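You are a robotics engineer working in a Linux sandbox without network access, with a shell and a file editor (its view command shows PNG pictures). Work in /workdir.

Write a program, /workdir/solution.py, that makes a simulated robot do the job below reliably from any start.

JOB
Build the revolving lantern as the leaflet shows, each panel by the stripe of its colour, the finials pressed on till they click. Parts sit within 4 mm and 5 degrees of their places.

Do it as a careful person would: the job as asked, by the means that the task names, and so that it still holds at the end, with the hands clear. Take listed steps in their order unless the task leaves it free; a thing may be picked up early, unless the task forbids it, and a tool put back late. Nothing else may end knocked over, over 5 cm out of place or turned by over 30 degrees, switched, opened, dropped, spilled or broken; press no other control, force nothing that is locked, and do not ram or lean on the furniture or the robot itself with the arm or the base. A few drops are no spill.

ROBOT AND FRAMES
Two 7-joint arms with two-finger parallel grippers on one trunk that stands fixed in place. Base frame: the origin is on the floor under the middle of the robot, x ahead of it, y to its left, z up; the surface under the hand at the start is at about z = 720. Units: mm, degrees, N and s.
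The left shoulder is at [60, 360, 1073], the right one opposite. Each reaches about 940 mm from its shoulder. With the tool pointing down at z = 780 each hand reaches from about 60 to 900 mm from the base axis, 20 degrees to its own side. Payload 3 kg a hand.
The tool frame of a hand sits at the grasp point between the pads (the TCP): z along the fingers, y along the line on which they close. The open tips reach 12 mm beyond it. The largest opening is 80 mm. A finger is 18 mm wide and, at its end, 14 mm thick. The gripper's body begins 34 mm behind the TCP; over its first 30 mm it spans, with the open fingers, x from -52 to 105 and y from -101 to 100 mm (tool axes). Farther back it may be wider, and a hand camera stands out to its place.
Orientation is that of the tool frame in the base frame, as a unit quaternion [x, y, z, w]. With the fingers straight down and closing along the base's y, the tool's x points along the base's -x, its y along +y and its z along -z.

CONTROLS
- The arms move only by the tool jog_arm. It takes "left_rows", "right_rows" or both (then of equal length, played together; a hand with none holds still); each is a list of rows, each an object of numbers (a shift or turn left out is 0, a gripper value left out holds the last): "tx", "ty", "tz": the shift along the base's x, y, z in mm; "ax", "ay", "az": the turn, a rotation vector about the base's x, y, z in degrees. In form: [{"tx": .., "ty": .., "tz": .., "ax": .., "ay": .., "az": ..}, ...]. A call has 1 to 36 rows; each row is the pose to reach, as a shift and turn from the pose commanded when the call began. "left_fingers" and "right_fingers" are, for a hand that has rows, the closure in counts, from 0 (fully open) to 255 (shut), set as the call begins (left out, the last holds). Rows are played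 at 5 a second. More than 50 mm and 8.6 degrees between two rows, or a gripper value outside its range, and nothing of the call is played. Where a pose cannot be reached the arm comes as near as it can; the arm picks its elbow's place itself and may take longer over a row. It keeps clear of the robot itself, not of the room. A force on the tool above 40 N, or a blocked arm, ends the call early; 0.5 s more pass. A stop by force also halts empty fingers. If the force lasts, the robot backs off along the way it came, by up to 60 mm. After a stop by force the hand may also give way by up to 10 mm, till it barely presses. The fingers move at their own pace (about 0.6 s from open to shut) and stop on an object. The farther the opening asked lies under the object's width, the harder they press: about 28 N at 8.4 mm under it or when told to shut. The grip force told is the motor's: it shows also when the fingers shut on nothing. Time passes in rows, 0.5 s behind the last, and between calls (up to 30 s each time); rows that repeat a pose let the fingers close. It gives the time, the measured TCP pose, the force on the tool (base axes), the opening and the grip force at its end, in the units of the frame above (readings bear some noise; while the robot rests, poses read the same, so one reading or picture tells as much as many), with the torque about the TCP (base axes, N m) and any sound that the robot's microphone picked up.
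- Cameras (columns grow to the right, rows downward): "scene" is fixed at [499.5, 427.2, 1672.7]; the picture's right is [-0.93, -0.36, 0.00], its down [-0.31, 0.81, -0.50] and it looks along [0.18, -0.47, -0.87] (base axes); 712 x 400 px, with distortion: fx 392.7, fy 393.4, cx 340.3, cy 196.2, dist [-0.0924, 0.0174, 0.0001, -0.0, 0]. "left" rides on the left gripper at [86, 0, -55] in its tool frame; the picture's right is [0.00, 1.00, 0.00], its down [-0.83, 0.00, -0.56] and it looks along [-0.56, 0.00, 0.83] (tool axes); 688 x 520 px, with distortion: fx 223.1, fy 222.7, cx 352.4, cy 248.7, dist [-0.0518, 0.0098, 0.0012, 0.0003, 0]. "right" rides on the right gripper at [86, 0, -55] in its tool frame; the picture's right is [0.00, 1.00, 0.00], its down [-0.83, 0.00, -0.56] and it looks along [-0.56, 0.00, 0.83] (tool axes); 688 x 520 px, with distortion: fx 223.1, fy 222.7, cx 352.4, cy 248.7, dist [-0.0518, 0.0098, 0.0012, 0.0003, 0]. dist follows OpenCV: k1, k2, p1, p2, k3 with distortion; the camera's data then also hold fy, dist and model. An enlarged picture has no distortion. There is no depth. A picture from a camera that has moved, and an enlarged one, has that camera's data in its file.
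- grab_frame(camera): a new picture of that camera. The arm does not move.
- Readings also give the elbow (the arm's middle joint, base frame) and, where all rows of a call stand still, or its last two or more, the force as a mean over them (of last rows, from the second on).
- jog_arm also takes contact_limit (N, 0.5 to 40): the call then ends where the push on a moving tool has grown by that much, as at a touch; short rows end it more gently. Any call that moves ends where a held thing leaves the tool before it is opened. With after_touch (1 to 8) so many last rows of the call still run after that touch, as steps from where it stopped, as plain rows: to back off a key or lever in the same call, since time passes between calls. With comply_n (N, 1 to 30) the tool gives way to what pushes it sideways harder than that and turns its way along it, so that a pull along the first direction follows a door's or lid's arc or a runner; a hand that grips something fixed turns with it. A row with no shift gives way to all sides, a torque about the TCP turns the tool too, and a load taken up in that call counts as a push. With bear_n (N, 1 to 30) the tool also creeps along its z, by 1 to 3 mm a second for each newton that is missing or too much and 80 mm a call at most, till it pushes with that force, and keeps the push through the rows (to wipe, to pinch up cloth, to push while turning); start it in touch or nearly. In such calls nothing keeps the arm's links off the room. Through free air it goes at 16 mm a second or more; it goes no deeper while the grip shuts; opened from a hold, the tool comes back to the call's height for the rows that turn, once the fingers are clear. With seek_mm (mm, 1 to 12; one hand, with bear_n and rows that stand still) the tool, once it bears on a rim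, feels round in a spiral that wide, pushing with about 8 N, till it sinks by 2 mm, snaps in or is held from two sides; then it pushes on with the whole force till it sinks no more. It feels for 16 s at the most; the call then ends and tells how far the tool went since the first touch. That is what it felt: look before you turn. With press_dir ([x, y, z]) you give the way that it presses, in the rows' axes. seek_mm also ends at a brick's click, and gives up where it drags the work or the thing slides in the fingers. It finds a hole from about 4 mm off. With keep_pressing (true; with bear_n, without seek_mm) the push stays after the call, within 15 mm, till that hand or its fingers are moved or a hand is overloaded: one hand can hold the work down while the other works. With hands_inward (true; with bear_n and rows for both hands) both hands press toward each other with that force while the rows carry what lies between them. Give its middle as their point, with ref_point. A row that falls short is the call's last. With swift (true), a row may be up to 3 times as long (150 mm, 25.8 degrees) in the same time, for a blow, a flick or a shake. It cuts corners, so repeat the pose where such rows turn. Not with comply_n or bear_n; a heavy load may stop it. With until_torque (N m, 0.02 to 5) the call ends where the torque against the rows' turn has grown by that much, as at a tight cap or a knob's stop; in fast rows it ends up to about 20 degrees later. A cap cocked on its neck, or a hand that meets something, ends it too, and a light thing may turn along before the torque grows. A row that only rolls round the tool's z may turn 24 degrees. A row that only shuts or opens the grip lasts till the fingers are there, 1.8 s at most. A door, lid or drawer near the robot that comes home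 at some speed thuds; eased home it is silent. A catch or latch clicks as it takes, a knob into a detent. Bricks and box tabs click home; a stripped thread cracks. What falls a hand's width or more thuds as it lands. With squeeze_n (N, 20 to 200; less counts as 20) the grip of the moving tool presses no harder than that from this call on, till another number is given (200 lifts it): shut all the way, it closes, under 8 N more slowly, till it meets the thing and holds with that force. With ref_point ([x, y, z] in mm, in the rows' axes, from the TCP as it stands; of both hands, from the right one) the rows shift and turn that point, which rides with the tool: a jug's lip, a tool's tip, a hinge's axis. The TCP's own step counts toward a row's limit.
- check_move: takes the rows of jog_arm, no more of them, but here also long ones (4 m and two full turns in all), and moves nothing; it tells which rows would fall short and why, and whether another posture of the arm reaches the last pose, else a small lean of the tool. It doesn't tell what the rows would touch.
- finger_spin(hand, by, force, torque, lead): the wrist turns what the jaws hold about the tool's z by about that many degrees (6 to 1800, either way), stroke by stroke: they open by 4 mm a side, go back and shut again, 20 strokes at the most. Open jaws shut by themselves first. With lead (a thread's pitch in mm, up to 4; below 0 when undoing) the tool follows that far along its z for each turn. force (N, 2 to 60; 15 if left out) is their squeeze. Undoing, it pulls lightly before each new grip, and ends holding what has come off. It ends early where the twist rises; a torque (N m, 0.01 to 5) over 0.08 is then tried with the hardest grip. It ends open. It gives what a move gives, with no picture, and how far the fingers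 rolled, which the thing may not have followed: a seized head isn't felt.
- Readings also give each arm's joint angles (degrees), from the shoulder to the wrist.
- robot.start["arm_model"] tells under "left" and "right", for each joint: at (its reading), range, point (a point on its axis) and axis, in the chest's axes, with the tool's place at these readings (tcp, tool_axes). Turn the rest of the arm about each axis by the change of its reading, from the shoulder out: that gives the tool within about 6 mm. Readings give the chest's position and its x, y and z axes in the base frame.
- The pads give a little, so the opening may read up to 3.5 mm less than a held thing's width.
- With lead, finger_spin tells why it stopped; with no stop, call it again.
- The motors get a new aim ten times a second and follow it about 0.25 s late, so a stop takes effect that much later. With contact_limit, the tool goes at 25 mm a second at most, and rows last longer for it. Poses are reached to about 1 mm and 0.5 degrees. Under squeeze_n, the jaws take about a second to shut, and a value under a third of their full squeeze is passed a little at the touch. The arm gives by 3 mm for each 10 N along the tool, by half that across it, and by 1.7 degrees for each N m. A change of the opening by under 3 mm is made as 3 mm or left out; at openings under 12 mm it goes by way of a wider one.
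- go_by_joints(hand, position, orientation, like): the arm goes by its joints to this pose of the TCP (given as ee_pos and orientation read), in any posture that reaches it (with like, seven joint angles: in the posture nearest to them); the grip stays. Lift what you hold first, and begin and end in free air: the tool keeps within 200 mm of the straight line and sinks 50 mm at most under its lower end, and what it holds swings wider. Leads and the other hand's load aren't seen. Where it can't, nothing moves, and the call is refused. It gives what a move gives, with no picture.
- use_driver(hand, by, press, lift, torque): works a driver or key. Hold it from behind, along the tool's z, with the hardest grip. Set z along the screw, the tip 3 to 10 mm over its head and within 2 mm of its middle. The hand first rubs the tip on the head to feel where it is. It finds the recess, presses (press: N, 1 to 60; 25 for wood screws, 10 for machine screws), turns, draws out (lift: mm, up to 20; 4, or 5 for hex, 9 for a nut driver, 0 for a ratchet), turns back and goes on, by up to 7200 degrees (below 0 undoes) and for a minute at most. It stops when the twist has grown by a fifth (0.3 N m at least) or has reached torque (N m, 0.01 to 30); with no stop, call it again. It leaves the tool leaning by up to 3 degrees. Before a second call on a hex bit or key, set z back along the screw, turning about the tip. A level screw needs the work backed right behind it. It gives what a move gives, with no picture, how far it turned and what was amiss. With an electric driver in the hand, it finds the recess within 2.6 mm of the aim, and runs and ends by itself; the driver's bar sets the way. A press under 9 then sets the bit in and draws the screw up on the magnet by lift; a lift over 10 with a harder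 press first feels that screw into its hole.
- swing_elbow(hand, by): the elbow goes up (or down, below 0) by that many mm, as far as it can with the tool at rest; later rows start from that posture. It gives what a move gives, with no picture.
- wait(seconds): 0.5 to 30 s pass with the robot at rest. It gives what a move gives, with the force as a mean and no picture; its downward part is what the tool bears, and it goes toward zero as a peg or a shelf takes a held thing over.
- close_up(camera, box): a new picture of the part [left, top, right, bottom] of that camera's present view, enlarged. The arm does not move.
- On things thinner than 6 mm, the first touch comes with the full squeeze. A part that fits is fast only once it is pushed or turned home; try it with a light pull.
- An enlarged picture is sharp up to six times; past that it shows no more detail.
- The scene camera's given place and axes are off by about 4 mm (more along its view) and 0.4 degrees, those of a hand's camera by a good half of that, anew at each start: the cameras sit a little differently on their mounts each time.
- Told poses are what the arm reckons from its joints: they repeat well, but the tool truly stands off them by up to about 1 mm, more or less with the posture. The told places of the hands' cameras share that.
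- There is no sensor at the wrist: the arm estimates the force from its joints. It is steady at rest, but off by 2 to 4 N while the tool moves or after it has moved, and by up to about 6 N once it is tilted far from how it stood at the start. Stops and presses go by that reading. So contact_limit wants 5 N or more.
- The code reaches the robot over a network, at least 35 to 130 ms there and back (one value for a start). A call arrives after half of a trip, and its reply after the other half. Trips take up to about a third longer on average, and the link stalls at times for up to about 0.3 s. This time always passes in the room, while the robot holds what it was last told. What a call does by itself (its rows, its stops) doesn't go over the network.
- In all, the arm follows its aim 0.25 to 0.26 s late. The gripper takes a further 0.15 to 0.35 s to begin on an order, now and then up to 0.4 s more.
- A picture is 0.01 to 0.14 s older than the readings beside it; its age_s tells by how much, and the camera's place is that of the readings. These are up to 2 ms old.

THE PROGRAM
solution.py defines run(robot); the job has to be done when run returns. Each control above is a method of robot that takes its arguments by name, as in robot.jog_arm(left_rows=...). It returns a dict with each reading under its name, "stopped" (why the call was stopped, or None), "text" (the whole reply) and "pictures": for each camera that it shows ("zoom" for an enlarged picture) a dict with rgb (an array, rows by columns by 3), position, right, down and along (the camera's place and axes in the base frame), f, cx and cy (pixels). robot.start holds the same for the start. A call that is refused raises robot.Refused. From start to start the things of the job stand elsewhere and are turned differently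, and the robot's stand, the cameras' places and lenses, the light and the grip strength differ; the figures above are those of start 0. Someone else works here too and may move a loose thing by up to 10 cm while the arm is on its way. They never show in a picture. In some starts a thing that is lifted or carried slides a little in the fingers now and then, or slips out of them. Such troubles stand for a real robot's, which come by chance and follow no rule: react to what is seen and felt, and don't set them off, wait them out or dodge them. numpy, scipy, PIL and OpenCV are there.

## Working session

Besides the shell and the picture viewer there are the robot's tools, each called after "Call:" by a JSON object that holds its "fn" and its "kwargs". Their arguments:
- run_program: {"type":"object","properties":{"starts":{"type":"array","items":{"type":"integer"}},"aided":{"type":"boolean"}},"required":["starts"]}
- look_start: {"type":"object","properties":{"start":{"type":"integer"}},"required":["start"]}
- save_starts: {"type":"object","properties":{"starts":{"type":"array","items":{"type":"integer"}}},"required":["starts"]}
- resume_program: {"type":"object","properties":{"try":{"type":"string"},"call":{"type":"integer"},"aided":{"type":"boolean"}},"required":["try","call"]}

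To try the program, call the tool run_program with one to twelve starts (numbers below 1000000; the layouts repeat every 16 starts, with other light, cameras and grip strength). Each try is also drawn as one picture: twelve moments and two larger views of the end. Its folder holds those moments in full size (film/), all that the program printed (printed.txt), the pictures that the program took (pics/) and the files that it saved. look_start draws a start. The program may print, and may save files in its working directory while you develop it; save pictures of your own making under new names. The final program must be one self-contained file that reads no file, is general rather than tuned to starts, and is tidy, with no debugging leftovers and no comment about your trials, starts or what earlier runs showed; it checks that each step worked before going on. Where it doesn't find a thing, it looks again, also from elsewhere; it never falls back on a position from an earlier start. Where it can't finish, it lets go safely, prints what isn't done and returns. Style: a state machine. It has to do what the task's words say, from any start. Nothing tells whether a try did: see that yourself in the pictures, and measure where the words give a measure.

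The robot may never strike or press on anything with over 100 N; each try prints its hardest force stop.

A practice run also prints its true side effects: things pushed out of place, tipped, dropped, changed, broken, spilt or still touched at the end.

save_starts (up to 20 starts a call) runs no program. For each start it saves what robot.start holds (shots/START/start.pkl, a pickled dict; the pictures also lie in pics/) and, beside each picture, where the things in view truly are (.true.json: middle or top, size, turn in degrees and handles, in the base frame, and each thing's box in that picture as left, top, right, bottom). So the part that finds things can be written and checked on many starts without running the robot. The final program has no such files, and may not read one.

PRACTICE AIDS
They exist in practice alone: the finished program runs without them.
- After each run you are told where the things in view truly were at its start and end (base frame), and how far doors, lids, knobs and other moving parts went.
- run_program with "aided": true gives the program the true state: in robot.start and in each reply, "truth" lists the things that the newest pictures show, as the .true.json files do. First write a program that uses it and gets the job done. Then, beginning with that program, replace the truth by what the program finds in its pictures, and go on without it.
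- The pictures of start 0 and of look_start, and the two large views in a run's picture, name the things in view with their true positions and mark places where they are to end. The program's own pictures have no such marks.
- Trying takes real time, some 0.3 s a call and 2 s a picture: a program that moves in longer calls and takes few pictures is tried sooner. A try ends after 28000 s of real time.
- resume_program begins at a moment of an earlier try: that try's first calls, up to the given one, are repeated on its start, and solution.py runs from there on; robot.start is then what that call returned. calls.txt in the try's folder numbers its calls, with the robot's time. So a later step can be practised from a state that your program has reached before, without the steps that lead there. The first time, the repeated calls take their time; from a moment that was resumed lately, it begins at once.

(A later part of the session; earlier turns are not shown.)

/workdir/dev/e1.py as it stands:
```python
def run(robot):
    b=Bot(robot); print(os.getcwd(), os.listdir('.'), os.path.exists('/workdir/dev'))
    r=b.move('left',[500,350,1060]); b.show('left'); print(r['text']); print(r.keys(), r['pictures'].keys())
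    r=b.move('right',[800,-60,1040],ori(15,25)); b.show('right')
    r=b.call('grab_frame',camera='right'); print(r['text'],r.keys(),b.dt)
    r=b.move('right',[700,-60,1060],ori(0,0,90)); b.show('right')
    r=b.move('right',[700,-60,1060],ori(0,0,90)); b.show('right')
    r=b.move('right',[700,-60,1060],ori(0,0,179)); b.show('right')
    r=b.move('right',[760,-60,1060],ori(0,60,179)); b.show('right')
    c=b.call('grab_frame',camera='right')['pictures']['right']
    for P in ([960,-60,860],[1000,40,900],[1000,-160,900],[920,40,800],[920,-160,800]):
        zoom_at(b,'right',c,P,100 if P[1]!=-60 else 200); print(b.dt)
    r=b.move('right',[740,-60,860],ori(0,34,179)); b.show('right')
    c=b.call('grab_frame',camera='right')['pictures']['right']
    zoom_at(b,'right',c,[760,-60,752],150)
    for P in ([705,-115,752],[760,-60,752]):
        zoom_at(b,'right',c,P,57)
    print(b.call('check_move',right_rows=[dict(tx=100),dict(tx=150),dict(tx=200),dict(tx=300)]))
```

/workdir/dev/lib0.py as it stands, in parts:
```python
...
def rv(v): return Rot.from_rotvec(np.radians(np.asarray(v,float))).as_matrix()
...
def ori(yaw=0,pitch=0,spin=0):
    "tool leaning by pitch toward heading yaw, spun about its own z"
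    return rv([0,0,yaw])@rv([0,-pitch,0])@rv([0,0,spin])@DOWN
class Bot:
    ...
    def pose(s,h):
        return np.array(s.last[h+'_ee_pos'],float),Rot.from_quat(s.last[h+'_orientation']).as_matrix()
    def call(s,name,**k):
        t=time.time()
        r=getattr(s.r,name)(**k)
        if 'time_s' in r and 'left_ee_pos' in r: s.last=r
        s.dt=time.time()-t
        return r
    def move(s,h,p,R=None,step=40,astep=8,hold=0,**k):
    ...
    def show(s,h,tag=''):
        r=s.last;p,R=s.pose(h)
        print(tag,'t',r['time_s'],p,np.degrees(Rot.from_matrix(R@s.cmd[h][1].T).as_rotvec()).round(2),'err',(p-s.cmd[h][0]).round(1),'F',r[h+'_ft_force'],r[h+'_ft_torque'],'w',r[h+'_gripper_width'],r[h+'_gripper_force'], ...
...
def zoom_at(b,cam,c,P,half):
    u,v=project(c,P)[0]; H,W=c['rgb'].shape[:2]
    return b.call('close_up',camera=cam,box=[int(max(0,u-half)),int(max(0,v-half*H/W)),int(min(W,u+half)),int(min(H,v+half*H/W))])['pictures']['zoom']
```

View /workdir/a.png

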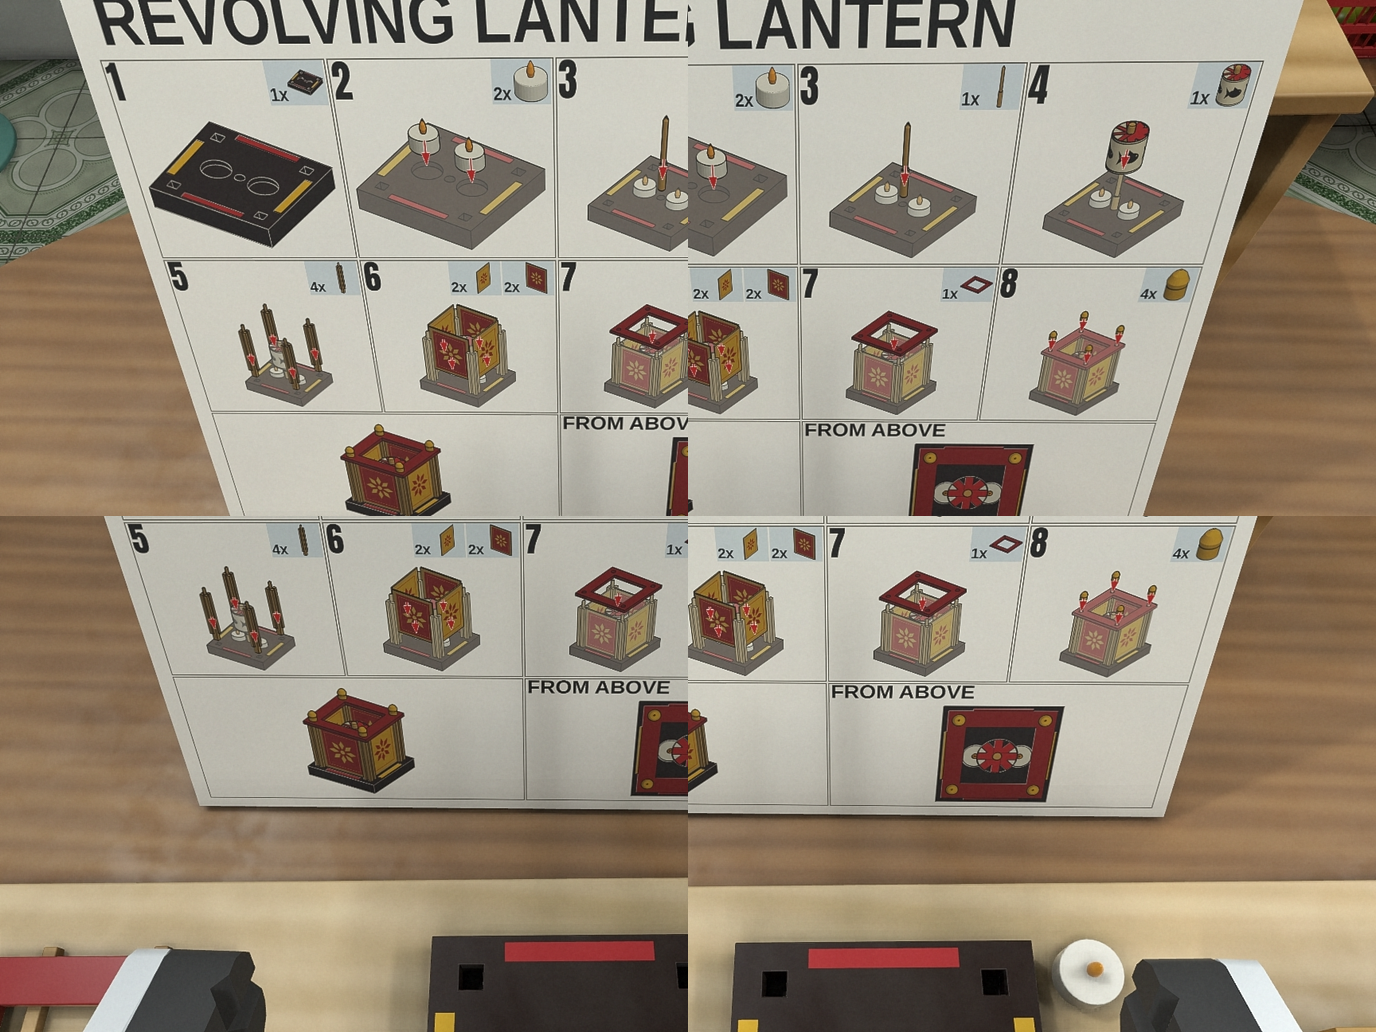

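View /workdir/b.png

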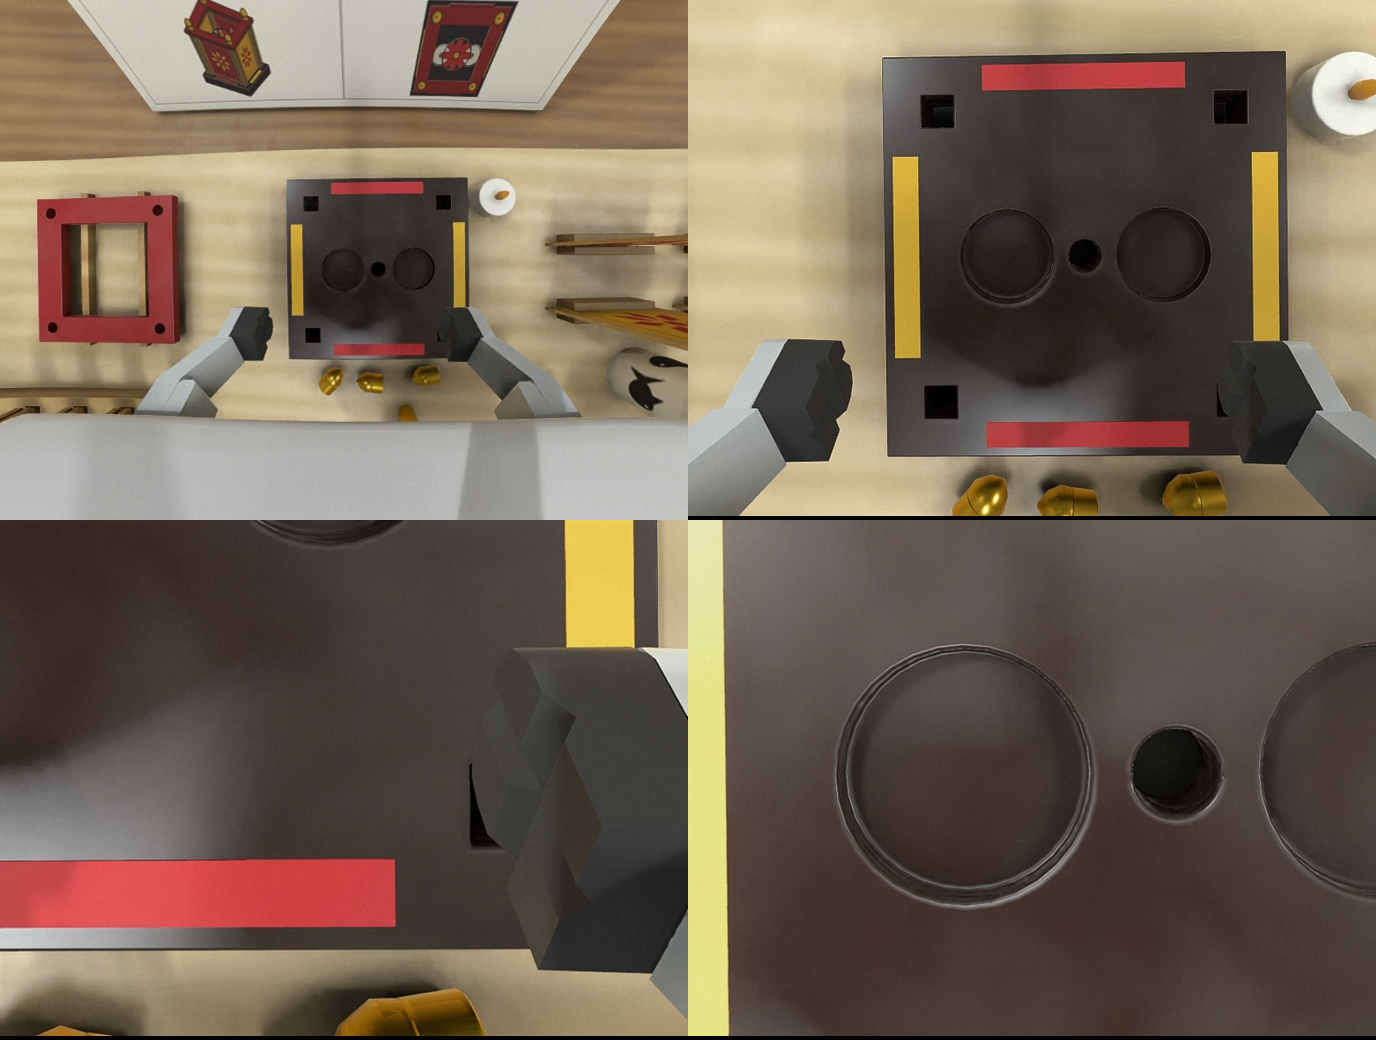

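```bash
cd /workdir; python3 - <<'E'
import pickle,numpy as np
from scipy.spatial.transform import Rotation as Rot
np.set_printoptions(suppress=True,precision=4,linewidth=200)
for s in range(0,16,2):
    st=pickle.load(open(f'/workdir/shots/{s}/start.pkl','rb'))
    for h in ('left','right'):
        c=st['pictures'][h]; m=st['arm_model'][h]
        R=Rot.from_quat(st[h+'_orientation']).as_matrix(); R2=np.array(m['tool_axes']).T
        print(s,h,R.T@(c['position']-st[h+'_ee_pos']),R2.T@c['right'],R2.T@c['along'], np.array(m['tcp'])+st['chest position']-st[h+'_ee_pos'])
for s in (0,1,5):
    st=pickle.load(open(f'/workdir/shots/{s}/start.pkl','rb'))
    for h in ('left','right'):
        m=st['arm_model'][h];P=np.array(m['point'])
        print(np.linalg.norm(np.diff(np.r_[P,[m['tcp']]],axis=0),axis=1))
E
cat > dev/e2.py <<'E'
def look_pose(P,dist,az,el,spin):
    "tool pose whose camera looks at P from dist, along heading az, el below horizontal"
    R=ori(az,90-el+(34.2 if spin==180 else -34.2),spin)
    along=R@np.array([-0.5622,0,0.827])
    cam=np.array(P,float)-along*dist
    return cam-R@np.array([85.5,0.9,-54.1]),R
def run(robot):
    b=Bot(robot); D=[]
    def shot(h,P,half,tag):
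        c=dict(robot.start['pictures'][h]); p,R=b.pose(h)
        c['position']=p+R@[85.5,.9,-54.1]; c['right']=R@[0,1,0]; c['along']=R@[-0.5622,0,0.827]; c['down']=np.cross(c['along'],c['right'])
        d=np.linalg.norm(np.array(P)-c['position'])
        z=zoom_at(b,h,c,P,max(57,half*223/d))
        D.append((tag,h,z,{k:v for k,v in b.last.items() if k not in('pictures','text')})); print(len(D)-1,tag,robot._n)
    B=[760,-60,756]
    b.move('left',[500,400,1060])
    for p,R in [([700,-60,900],ori(0,0,0)),([760,-60,850],ori(0,0,0)),([740,-100,900],ori(30,10,0)),([760,-120,900],ori(30,10,60)),([740,-60,950],ori(20,20,120)),([750,-60,900],ori(20,30,160)),([780,-120,1000],ori(20,20,160))]:
        b.move('right',p,R,hold=2); b.show('right'); shot('right',B,130,'base')
    b.move('right',[700,-200,1000],ori(20,10,90))
    b.move('right',[600,-350,950],ori(0,0,0),hold=2)
    shot('right',[644,-349,790],50,'carousel'); shot('right',[717,-305,770],80,'rack')
    b.move('right',[600,-200,900],ori(0,0,0),hold=2)
    shot('right',[717,-270,745],40,'rack');shot('right',[644,-349,770],50,'carousel')
    b.move('right',[650,-80,800],ori(0,0,0),hold=2)
    shot('right',[648,-72,741],25,'finial');shot('right',[651,-37,741],25,'finial');shot('right',[610,-110,741],25,'finial')
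    b.move('right',[650,-80,950],ori(0,0,0))
    b.move('right',[550,-450,1050],ori(0,0,0))
    for p,R in [([700,-20,950],ori(0,0,0)),([760,-20,850],ori(-20,10,0)),([740,0,900],ori(-30,10,-40)),([740,0,950],ori(-20,20,60))]:
        b.move('left',p,R,hold=2); b.show('left'); shot('left',B,130,'base')
    b.move('left',[780,190,950],ori(0,0,0))
    b.move('left',[780,190,850],ori(0,0,0),hold=2); shot('left',[760,190,748],120,'crown')
    b.move('left',[780,190,950],ori(0,0,0))
    b.move('left',[690,220,940],ori(0,0,0),hold=2); shot('left',[615,220,880],20,'posttop');shot('left',[615,320,850],20,'spindle')
    b.move('left',[560,300,940],ori(0,0,0),hold=2); shot('left',[615,270,880],20,'posttop');shot('left',[615,320,850],20,'spindle');shot('left',[615,300,750],50,'rack')
    pickle.dump(D,open('D.pkl','wb'))
E
cat dev/lib0.py dev/e2.py > solution.py
```

```text
0 left [ 85.5   0.8 -53.9] [-0.0002  1.     -0.    ] [-0.5618 -0.0001  0.8273] [-0.1  0.2  0. ]
0 right [ 85.6   1.  -54.3] [-0.0005  1.     -0.0002] [-0.5618 -0.0001  0.8272] [-0.2 -0.1  0.2]
2 left [ 85.1  -0.2 -54.3] [-0.0007  1.      0.0002] [-0.5619 -0.0005  0.8272] [ 0.1 -0.1  0. ]
2 right [ 84.8086   0.     -54.2305] [-0.0007  1.     -0.0001] [-0.5622 -0.0003  0.827 ] [ 0.  -0.1 -0.1]
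4 left [ 86.3   0.3 -54.3] [-0.0005  1.      0.0013] [-0.5623 -0.0014  0.827 ] [-0.1 -0.2 -0.1]
4 right [ 86.4916   0.2    -54.2731] [-0.0005  1.      0.0009] [-0.5624 -0.001   0.8269] [-0.1 -0.2 -0.1]
6 left [ 86.0073  -0.4719 -53.9281] [ 0.0007  1.     -0.0009] [-0.5632  0.0011  0.8264] [ 0.2  0.2 -0.1]
6 right [ 86.2  -0.5 -54.3] [ 0.0007  1.     -0.0011] [-0.5631  0.0012  0.8264] [0.  0.2 0.1]
8 left [ 85.3   0.6 -54.2] [ 0.0002  1.     -0.0002] [-0.5618  0.0003  0.8272] [0.1 0.2 0. ]
8 right [ 85.6   1.2 -54.2] [ 0.0002  1.     -0.0003] [-0.5616  0.0003  0.8274] [-0.3  0.3  0.1]
10 left [ 84.7998  -0.1696 -54.2   ] [0.0014 1.     0.0001] [-0.5616  0.0008  0.8275] [-0.2  0.   0. ]
10 right [ 84.7   0.6 -54.6] [ 0.0012  1.     -0.0001] [-0.5615  0.0007  0.8276] [-0.3  0.3  0.2]
12 left [ 85.7088   0.6    -54.3287] [-0.0002  1.     -0.001 ] [-0.5615  0.0007  0.8275] [ 0.3  0.1 -0.2]
12 right [ 86.    0.8 -54.2] [-0.0004  1.     -0.0012] [-0.5613  0.0007  0.8276] [ 0.2  0.  -0.3]
14 left [ 85.8   0.6 -54.3] [0.0002 1.     0.001 ] [-0.5623 -0.0006  0.827 ] [ 0.   0.2 -0.1]
14 right [ 85.7978   1.1716 -54.4   ] [0.0001 1.     0.0011] [-0.5622 -0.0009  0.827 ] [-0.1  0.2 -0.2]
[  0.     315.973   82.5151 392.7753   0.     138.5712 100.    ]
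[  0.     316.0309  82.5062 392.7693   0.     138.4883 100.    ]
[  0.     316.0532  82.5158 392.7277   0.     138.5185 100.    ]
[  0.     316.0063  82.503  392.7434   0.     138.6036 100.    ]
[  0.     316.0336  82.4868 392.7242   0.     138.5905 100.    ]
[  0.     316.0658  82.5243 392.7741   0.     138.5529 100.0001]
```

Call:
{"fn": "run_program", "kwargs": {"starts": [0]}}

```text
start 0: the program ran to its end; ended at 55 s after 47 calls; force stops 0; side effects: none; picture: runs/005_start0/film.png
truly, at the start (base frame, mm): lantern post middle [615.0, 270.0, 811.0], turned -90.0 degrees; red lantern panel middle [782.0, -305.0, 791.0], turned -90.0 degrees; lantern post middle [615.0, 220.0, 811.0], turned -90.0 degrees; yellow lantern panel middle [717.0, -305.0, 791.0], turned -90.0 degrees; lantern post middle [615.0, 170.0, 811.0], turned -90.0 degrees; red lantern panel middle [717.0, -442.0, 791.0], turned -90.0 degrees; lantern post middle [615.0, 120.0, 811.0], turned -90.0 degrees; yellow lantern panel middle [782.0, -442.0, 791.0], turned -90.0 degrees; battery tea light middle [841.0, -489.0, 749.0], turned 145.0 degrees; battery tea light middle [825.0, -193.0, 749.0], turned 1.0 degrees; lantern spindle middle [615.0, 320.0, 791.0], turned -90.0 degrees; carp carousel middle [644.0, -349.0, 766.0], turned -46.0 degrees; lantern crown middle [760.0, 190.0, 744.0], turned -90.0 degrees; gilt finial middle [651.0, -37.0, 741.0], turned -137.0 degrees; gilt finial middle [648.0, -72.0, 741.0], turned 176.0 degrees; gilt finial middle [610.0, -110.0, 744.0], turned -90.0 degrees
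truly, at the end (base frame, mm): lantern post middle [615.0, 270.0, 811.0], turned -90.0 degrees; red lantern panel middle [782.0, -305.0, 791.0], turned -90.0 degrees; lantern post middle [615.0, 220.0, 811.0], turned -90.0 degrees; yellow lantern panel middle [717.0, -305.0, 791.0], turned -90.0 degrees; lantern post middle [615.0, 170.0, 811.0], turned -90.0 degrees; red lantern panel middle [717.0, -442.0, 791.0], turned -90.0 degrees; lantern post middle [615.0, 120.0, 811.0], turned -90.0 degrees; yellow lantern panel middle [782.0, -442.0, 791.0], turned -90.0 degrees; battery tea light middle [841.0, -489.0, 749.0], turned 145.0 degrees; battery tea light middle [825.0, -193.0, 749.0], turned 1.0 degrees; lantern spindle middle [615.0, 320.0, 791.0], turned -90.0 degrees; carp carousel middle [644.0, -349.0, 766.0], turned -46.0 degrees; lantern crown middle [760.0, 190.0, 744.0], turned -90.0 degrees; gilt finial middle [651.0, -37.0, 741.0], turned -137.0 degrees; gilt finial middle [648.0, -72.0, 741.0], turned 176.0 degrees; gilt finial middle [610.0, -110.0, 744.0], turned -90.0 degrees
 t 4.6 [699.6 -59.8 899.7] [0. 0. 0.] err [-0.4  0.2 -0.3] F [-0.6, -2.2, -2.0] [0.09, 0.07, 0.04] w 80.0 0.0 q [20.6, 38.6, 5.6, 88.1, -4.4, 53.6, 27.6] None dt 2.70
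0 base 4
 t 6.2 [759.7 -59.8 850. ] [0. 0. 0.] err [-0.3  0.2  0. ] F [-1.2, -1.3, -0.4] [-0.03, -0.14, -0.01] w 80.0 0.1 q [20.1, 54.2, 4.8, 67.9, -4.6, 58.0, 25.3] None dt 1.81
1 base 6
 t 8.3 [ 739.6 -100.5  900.4] [-0.03 -0.11 -0.09] err [-0.4 -0.5  0.4] F [2.0, -0.3, -0.5] [0.05, 0.42, 0.01] w 80.0 0.0 q [11.0, 38.2, 11.4, 92.4, -8.2, 40.2, -4.6] None dt 2.08
2 base 8
 t 11.0 [ 760.1 -120.2  900.3] [-0.14 -0.1   0.07] err [ 0.1 -0.2  0.3] F [0.1, -1.1, -0.6] [0.06, 0.11, -0.03] w 80.0 0.1 q [0.6, 42.3, 22.1, 88.0, -18.3, 43.3, -61.5] None dt 2.84
3 base 10
 t 13.8 [739.8 -59.8 950.2] [-0.14 -0.09  0.19] err [-0.2  0.2  0.2] F [0.1, -2.7, -2.2] [0.19, -0.02, 0.09] w 80.0 0.2 q [-1.7, 37.0, 29.7, 95.1, -31.4, 34.9, -97.1] None dt 2.89
4 base 12
 t 16.2 [749.2 -60.3 899.6] [ 0.05 -0.09  0.01] err [-0.8 -0.3 -0.4] F [0.3, -0.6, -1.5] [-0.04, 0.06, -0.14] w 80.0 0.1 q [-2.2, 42.4, 26.8, 97.5, -50.7, 18.6, -121.4] None dt 2.77
5 base 14
 t 18.2 [ 779.5 -120.1 1000.5] [-0.18 -0.1   0.08] err [-0.5 -0.1  0.5] F [0.6, -0.8, -2.3] [-0.1, 0.25, -0.08] w 80.0 0.0 q [-13.7, 38.8, 40.1, 88.9, -33.8, 43.1, -143.1] None dt 2.42
6 base 16
7 carousel 19
8 rack 20
9 rack 22
10 carousel 23
11 finial 25
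12 finial 26
13 finial 27
 t 37.2 [699.3 -19.7 950.3] [0. 0. 0.] err [-0.7  0.3  0.3] F [1.2, -0.6, -0.1] [0.1, -0.04, 0.14] w 80.0 0.1 q [27.4, 42.5, 4.7, 73.5, -3.6, 64.2, 32.5] None dt 4.54
14 base 31
 t 39.0 [759.6 -19.8 849.8] [-0.12  0.    0.21] err [-0.4  0.2 -0.2] F [2.3, -0.7, 1.4] [-0.05, 0.25, 0.02] w 80.0 0.1 q [24.6, 56.1, 6.2, 67.5, -8.7, 46.9, 13.2] None dt 2.10
15 base 33
 t 41.6 [7.395e+02 6.000e-01 9.000e+02] [ 0.06 -0.21 -0.11] err [-0.5  0.6  0. ] F [1.2, -1.2, 0.0] [0.2, 0.13, 0.01] w 80.0 0.0 q [15.2, 46.6, 16.9, 78.8, -16.0, 46.6, -34.2] None dt 3.14
16 base 35
 t 45.6 [7.399e+02 4.000e-01 9.498e+02] [-0.02 -0.01 -0.12] err [-0.1  0.4 -0.2] F [1.7, -0.9, 0.7] [0.0, 0.25, 0.07] w 80.0 0.0 q [33.2, 37.5, -6.1, 88.7, 1.3, 34.1, 68.0] None dt 4.86
17 base 37
18 crown 40
19 posttop 43
20 spindle 44
21 posttop 46
22 spindle 47
23 rack 48
```

```bash
cd /workdir; cat > dev/showD.py <<'E'
import sys,pickle
from PIL import Image
D=pickle.load(open(sys.argv[1],'rb')); idx=[int(a) for a in sys.argv[3:]]
cols=2 if len(idx)<=6 else 3
W=Image.new('RGB',(688*cols,520*((len(idx)+cols-1)//cols)))
for k,i in enumerate(idx): W.paste(Image.fromarray(D[i][2]['rgb']),((k%cols)*688,(k//cols)*520))
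W.save(sys.argv[2])
E
python3 dev/showD.py runs/005_start0/D.pkl a.png 7 8 9 10 11 12;python3 dev/showD.py runs/005_start0/D.pkl b.png 13 18 19 21 22 23
```

```text
(no output)
```

View /workdir/a.png

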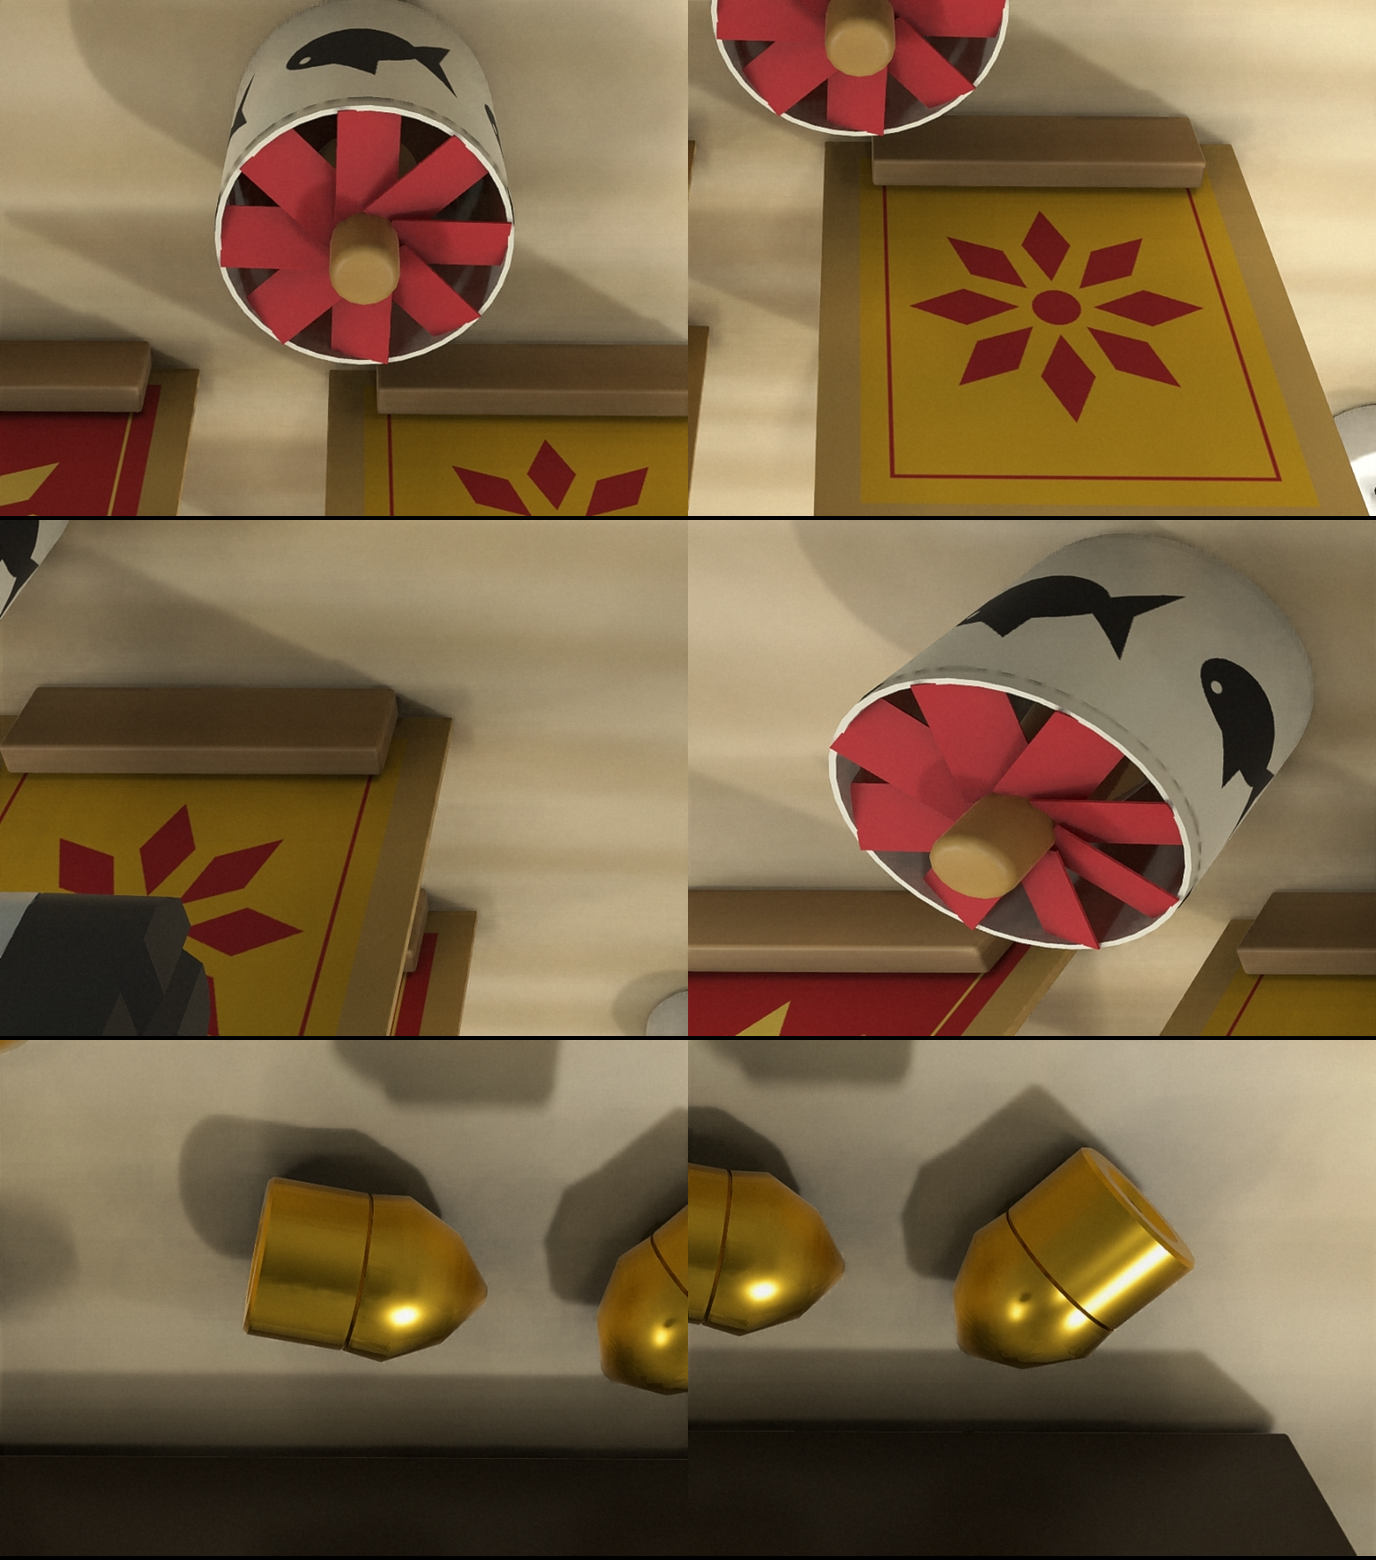

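View /workdir/b.png

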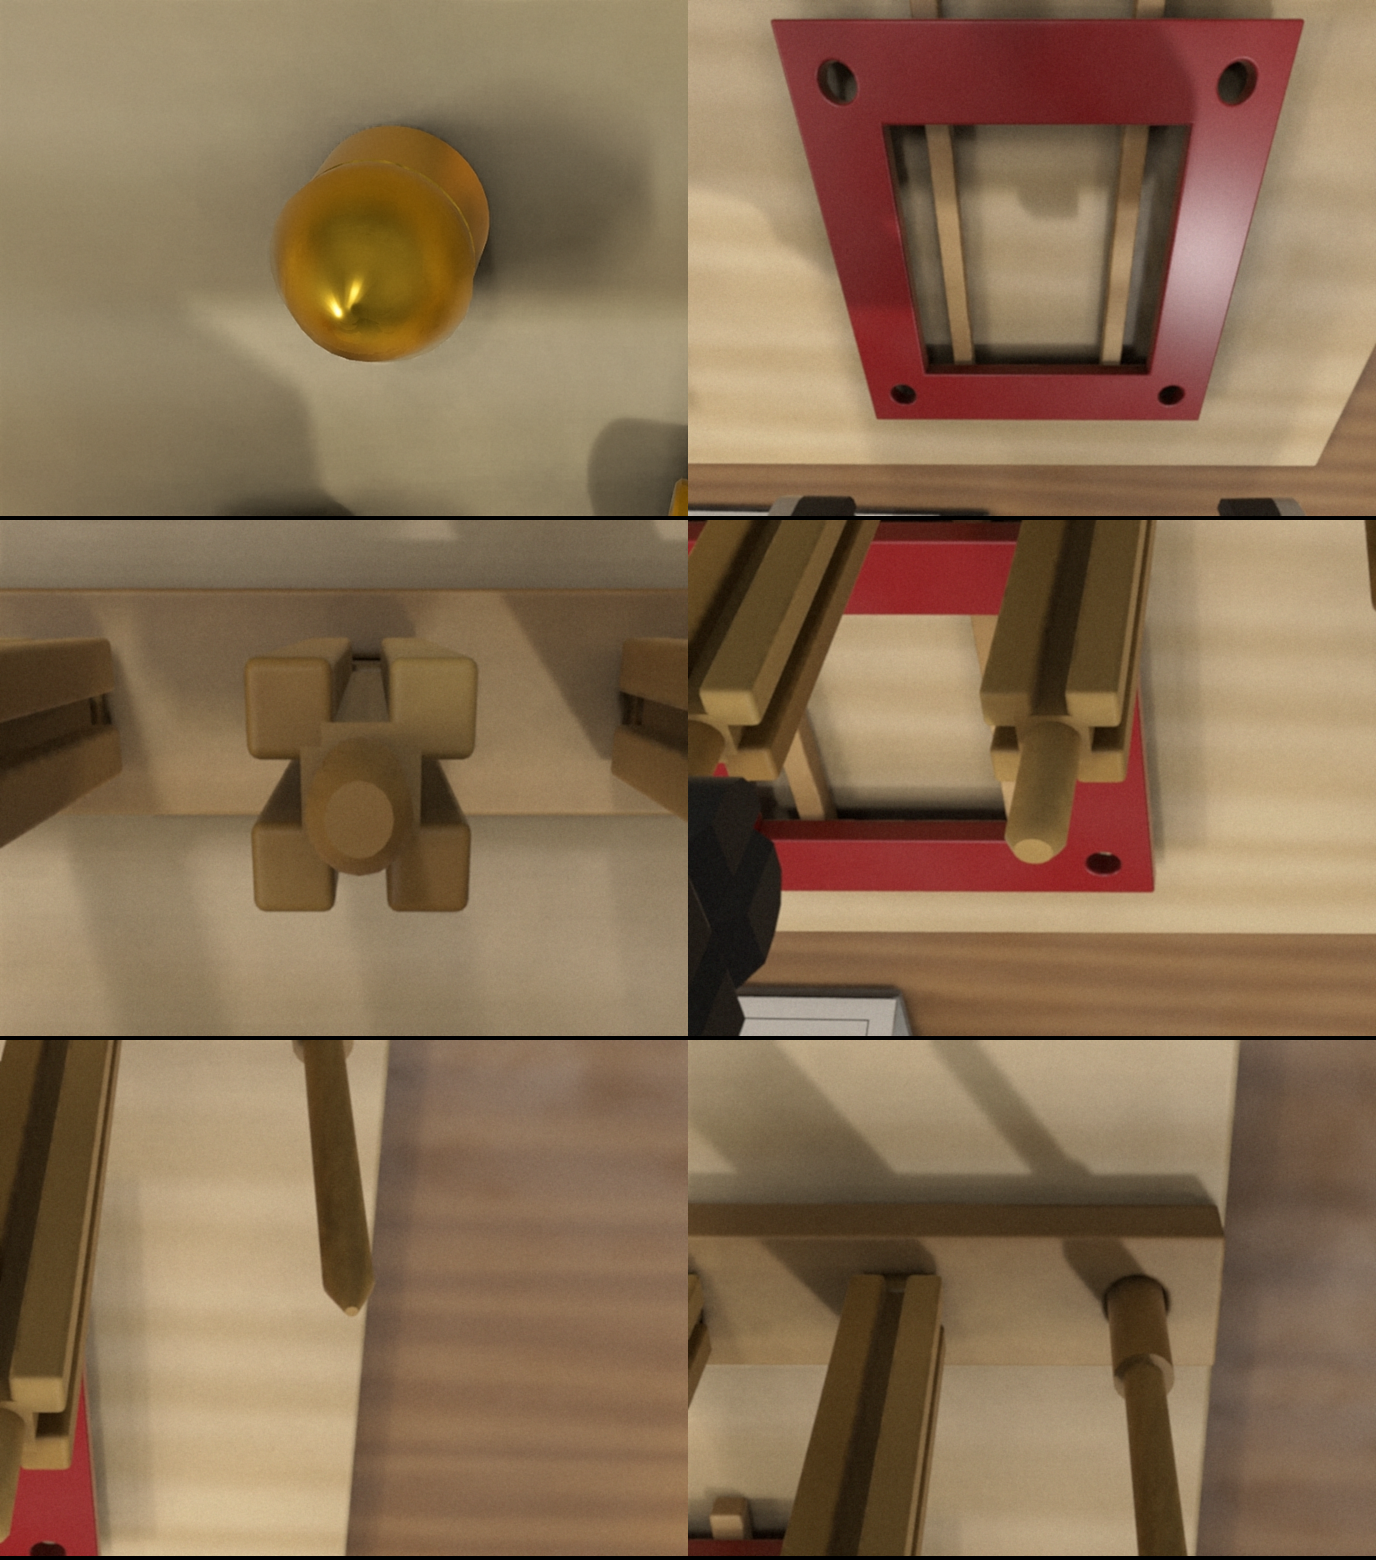

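```bash
cd /workdir; cat > dev/meas.py <<'E'
import sys,pickle,numpy as np,cv2
sys.path.insert(0,'/workdir/dev')
from lib0 import rv,Rot
from scipy.ndimage import map_coordinates
np.set_printoptions(suppress=True,precision=3,linewidth=200)
class V:
    def __init__(s,c,h):
        s.c=c;s.h=h;s.p0=np.array(c['position'],float);A=np.array([c['right'],c['down'],c['along']],float).T
        u,_,vt=np.linalg.svd(A);s.A0=u@vt
        s.img=cv2.GaussianBlur(np.sqrt(c['rgb'].astype(np.float32)/255),(0,0),1.0); s.set(np.zeros(6))
    def set(s,m):
        s.p=s.p0+s.A0@m[:3]; s.A=s.A0@rv(m[3:])
    def proj(s,P):
        q=(np.atleast_2d(P)-s.p)@s.A; c=s.c
        return np.c_[c['cx']+c['f']*q[:,0]/q[:,2],c['cy']+c['f']*q[:,1]/q[:,2]]
    def ray(s,u,v):
        c=s.c;return s.A@np.array([(u-c['cx'])/c['f'],(v-c['cy'])/c['f'],1])
    def plane(s,u,v,val,ax=2):
        d=s.ray(u,v);return s.p+d*(val-s.p[ax])/d[ax]
    def edges(s,P,T,rng):
        uv=s.proj(P);t=s.proj(P+T*.1)-uv;t/=np.linalg.norm(t,axis=1)[:,None]+1e-12;n=np.c_[-t[:,1],t[:,0]]
        o=np.arange(-rng-1,rng+1.01,.5)
        g=0
        for a in(-2,0,2):
            q=uv[:,None]+n[:,None]*o[None,:,None]+t[:,None]*a
            g=g+cv2.remap(s.img,q[...,0].astype(np.float32),q[...,1].astype(np.float32),cv2.INTER_LINEAR,borderMode=cv2.BORDER_REPLICATE)/3
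        d=np.linalg.norm(g[:,2:]-g[:,:-2],axis=2);o=o[1:-1]
        k=np.clip(np.argmax(d,1),1,len(o)-2);i=np.arange(len(k))
        a,b,c=d[i,k-1],d[i,k],d[i,k+1];off=o[k]+.5*np.clip(.5*(a-c)/(a-2*b+c-1e-9),-1,1)
        H,W=s.img.shape[:2]
        ok=(uv[:,0]>rng+2)&(uv[:,0]<W-rng-3)&(uv[:,1]>rng+2)&(uv[:,1]<H-rng-3)&(b>.012)
        return uv+n*off[:,None],n,ok
def seg(a,b,n=10,m=.08):
    a=np.array(a,float);b=np.array(b,float);t=np.linspace(m,1-m,n)[:,None]
    return np.c_[a+(b-a)*t,np.tile((b-a)/np.linalg.norm(b-a),(n,1))]
def rect(cx,cy,hx,hy,z,n=8):
    C=[(cx-hx,cy-hy,z),(cx+hx,cy-hy,z),(cx+hx,cy+hy,z),(cx-hx,cy+hy,z)]
    return np.vstack([seg(C[i],C[(i+1)%4],n,.15) for i in range(4)])
def circ(cx,cy,r,z,n=24):
    a=np.arange(n)*2*np.pi/n
    return np.c_[cx+r*np.cos(a),cy+r*np.sin(a),z+0*a,-np.sin(a),np.cos(a),0*a]
def fit(fn,th,views,sig,rngs=(12,8,5,3,2,2),verbose=True):
    th=np.array(th,float);t0=th.copy();sig=np.array(sig,float)
    for rng in rngs:
        M=[]
        for v in views:
            E=fn(th,v);M.append(v.edges(E[:,:3],E[:,3:],rng))
        def res(t):
            return np.concatenate([((v.proj(fn(t,v)[:,:3])-q)*n).sum(1)[ok] for v,(q,n,ok) in zip(views,M)])
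        for it in range(3):
            r=res(th);J=np.array([(res(th+1e-3*e)-r)/1e-3 for e in np.eye(len(th))]).T
            w=1/(1+(r/(rng/5))**2)**2*4
            th=th-np.linalg.solve(J.T@(J*w[:,None])+np.diag(1/sig**2),J.T@(w*r)+(th-t0)/sig**2)
        r=res(th)
        if verbose:print(rng,len(r),np.median(abs(r)).round(3))
    return th
def draw(v,E,col=(0,255,0),img=None):
    img=v.c['rgb'].copy() if img is None else img
    for u,w in v.proj(E[:,:3]):
        if abs(u)<5000 and abs(w)<5000: cv2.circle(img,(int(u*16),int(w*16)),16,col,-1,cv2.LINE_AA,4)
    return img
def save(ims,out,cols=2):
    W=np.zeros((520*((len(ims)+cols-1)//cols),688*cols,3),np.uint8)
    for k,i in enumerate(ims): W[(k//cols)*520:(k//cols)*520+i.shape[0],(k%cols)*688:(k%cols)*688+i.shape[1]]=i[:520,:688]
    cv2.imwrite(out,W[...,::-1])
E
cat > dev/m1.py <<'E'
from meas import *
D=pickle.load(open('/workdir/runs/005_start0/D.pkl','rb'))
vs=[V(d[2],d[1]) for d in D if d[0]=='base']
def base(t,v):
    v.set(t[12:18] if v.h=='right' else t[18:24])
    x,y,z,H,so,sl,sw,p,s,wp,wr,cr=t[:12]
    E=[rect(x,y,H,H,z,14),circ(x,y,cr,z,12)]
    for a in(-1,1):
        E+=[rect(x+a*so,y,sw,sl,z),rect(x,y+a*so,sl,sw,z),circ(x,y+a*wp,wr,z)]
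        for b in(-1,1):E.append(rect(x+a*p,y+b*p,s,s,z,3))
    return np.vstack(E)
print(vs[0].plane(0,0,756))
t=np.r_[760,-90,756,80,72,40,5,58,6.5,31,18.5,6.5,np.zeros(12)]
save([draw(v,base(t,v)) for v in vs[:4]],'/workdir/a.png')
t=fit(base,t,vs,[10]*3+[2]*9+[3,3,3,.5,.5,.5]*2,(12,12,8,8,5,3,2,2));print(t)
save([draw(v,base(t,v)) for v in vs[:2]+vs[6:8]],'/workdir/a.png')
np.save('/workdir/dev/mount0.npy',t[12:])
for v in vs:
    tt=t.copy();tt[3:]=t[3:]
    f=lambda q,v: base(np.r_[q,t[3:]],v)
    print(v.h,fit(f,t[:3],[v],[10]*3,(4,2,2),False)-t[:3])
E
cd dev; python3 m1.py
```

```text
[ 662.777 -164.512  756.   ]
12 1862 4.984
12 1824 4.749
8 1665 2.151
8 1633 1.383
5 1421 0.744
3 1342 0.694
2 1297 0.642
2 1291 0.619
[759.806 -89.39  759.385  79.758  70.98   39.75    5.091  57.877   3.88   33.616  18.953   4.076  -0.902   1.388  -0.52   -0.075  -0.216  -0.12   -0.583  -1.604  -0.39   -0.104   0.135  -0.   ]
right [-0.029  0.015 -0.054]
right [-0.     0.025  0.062]
right [0.106 0.003 0.003]
right [-0.064 -0.18  -0.236]
right [ 0.032 -0.024  0.001]
right [-0.026  0.209  0.155]
right [ 0.006 -0.038  0.156]
left [ 0.038 -0.026  0.04 ]
left [ 0.19  -0.239 -0.523]
left [0.121 0.883 0.879]
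left [-0.012 -0.038 -0.047]
```

View /workdir/a.png

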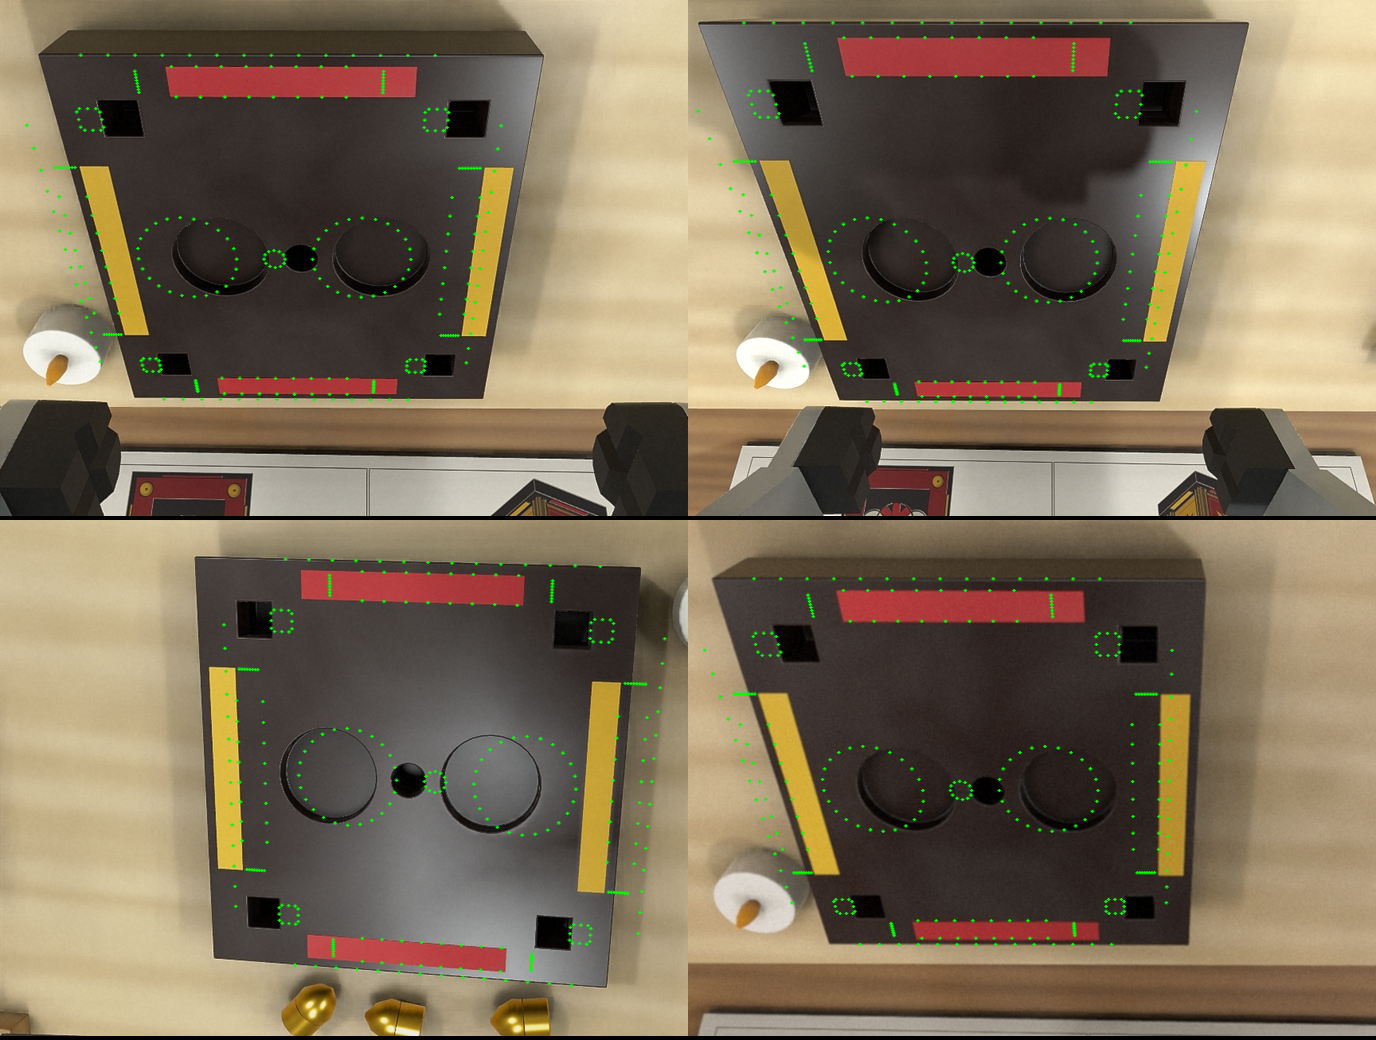

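```bash
cd /workdir/dev; sed -i 's/760,-90,756,80,72/760,-80,759,80,71/' m1.py; python3 m1.py
```

```text
[ 662.777 -164.512  756.   ]
12 3038 0.517
12 3039 0.513
8 3045 0.483
8 3044 0.477
5 3050 0.436
3 3046 0.421
2 3045 0.409
2 3045 0.407
[759.797 -79.151 759.485  79.747  71.017  40.107   5.122  57.865   6.398  30.92   18.472   6.264  -0.763   1.477  -0.676  -0.077  -0.237  -0.19   -0.517  -1.773  -0.36   -0.134   0.105  -0.01 ]
right [-0.013  0.032 -0.086]
right [0.048 0.007 0.072]
right [ 0.127 -0.059  0.022]
right [-0.059  0.108 -0.211]
right [ 0.056 -0.095  0.013]
right [-0.033  0.129  0.142]
right [-0.079 -0.053  0.184]
left [-0.056  0.064  0.184]
left [ 0.03  -0.035 -0.055]
left [0.115 0.664 0.78 ]
left [ 0.031 -0.063  0.311]
```

```bash
cd /workdir; cat > dev/e3.py <<'E'
def run(robot):
    b=Bot(robot); D=[]; sc=robot.start['pictures']['scene']
    b.move('left',[400,500,1100])
    P=np.array([620,-200,1030.]); d=P-sc['position']; d/=np.linalg.norm(d)
    def shot(tag,off,half):
        p,R=b.pose('right')
        z=zoom_at(b,'scene',sc,p+R@off,half)
        D.append((tag,'scene',z,{k:v for k,v in b.last.items() if k not in('pictures','text')}))
    z=np.array([0,0,-1.]); z-=d*(z@d); z/=np.linalg.norm(z)
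    R=np.array([np.cross(d,z),d,z]).T
    b.move('right',P,R,hold=2); b.show('right'); shot('side',[20,0,-110],130); shot('side',[20,0,-30],60)
    R=R@rv([0,0,-90])
    b.move('right',P,R,hold=2); b.show('right'); shot('front',[0,0,-110],130); shot('front',[0,0,-30],60)
    b.move('right',P,R,hold=6,fingers=255); b.show('right'); shot('front',[0,0,-30],60)
    # left camera on the right fingers
    b.move('right',[600,-100,1000],ori(0,0,0),fingers=150,hold=3); b.show('right')
    def lshot(tag,P,half):
        c=dict(robot.start['pictures']['left']); p,R=b.pose('left')
        c['position']=p+R@[85.5,.9,-54.1]; c['right']=R@[0,1,0]; c['along']=R@[-0.5622,0,0.827]; c['down']=np.cross(c['along'],c['right'])
        D.append((tag,'left',zoom_at(b,'left',c,P,half),{k:v for k,v in b.last.items() if k not in('pictures','text')}))
    b.move('left',[600,150,1050],ori(-90,40,0)); b.move('left',[600,40,1045],ori(-90,70,0),hold=2); b.show('left')
    lshot('side',[600,-100,1015],57)
    for s in (45,90):
        b.move('right',[600,-100,1000],ori(0,0,s),hold=2); b.show('right'); lshot('s%d'%s,[600,-100,1015],57)
    b.move('right',[600,-100,1000],hold=6,fingers=255); b.show('right'); lshot('shut',[600,-100,1015],57)
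    b.call('grab_frame',camera='right')
    c=b.call('close_up',camera='right',box=[290,290,410,380])
    for f in (0,50,100,150,200,230,245):
        b.move('right',[600,-100,1000],hold=5,fingers=f); b.show('right',f)
    pickle.dump(D,open('D.pkl','wb'))
E
cat dev/lib0.py dev/e3.py > solution.py
```

```text
(no output)
```

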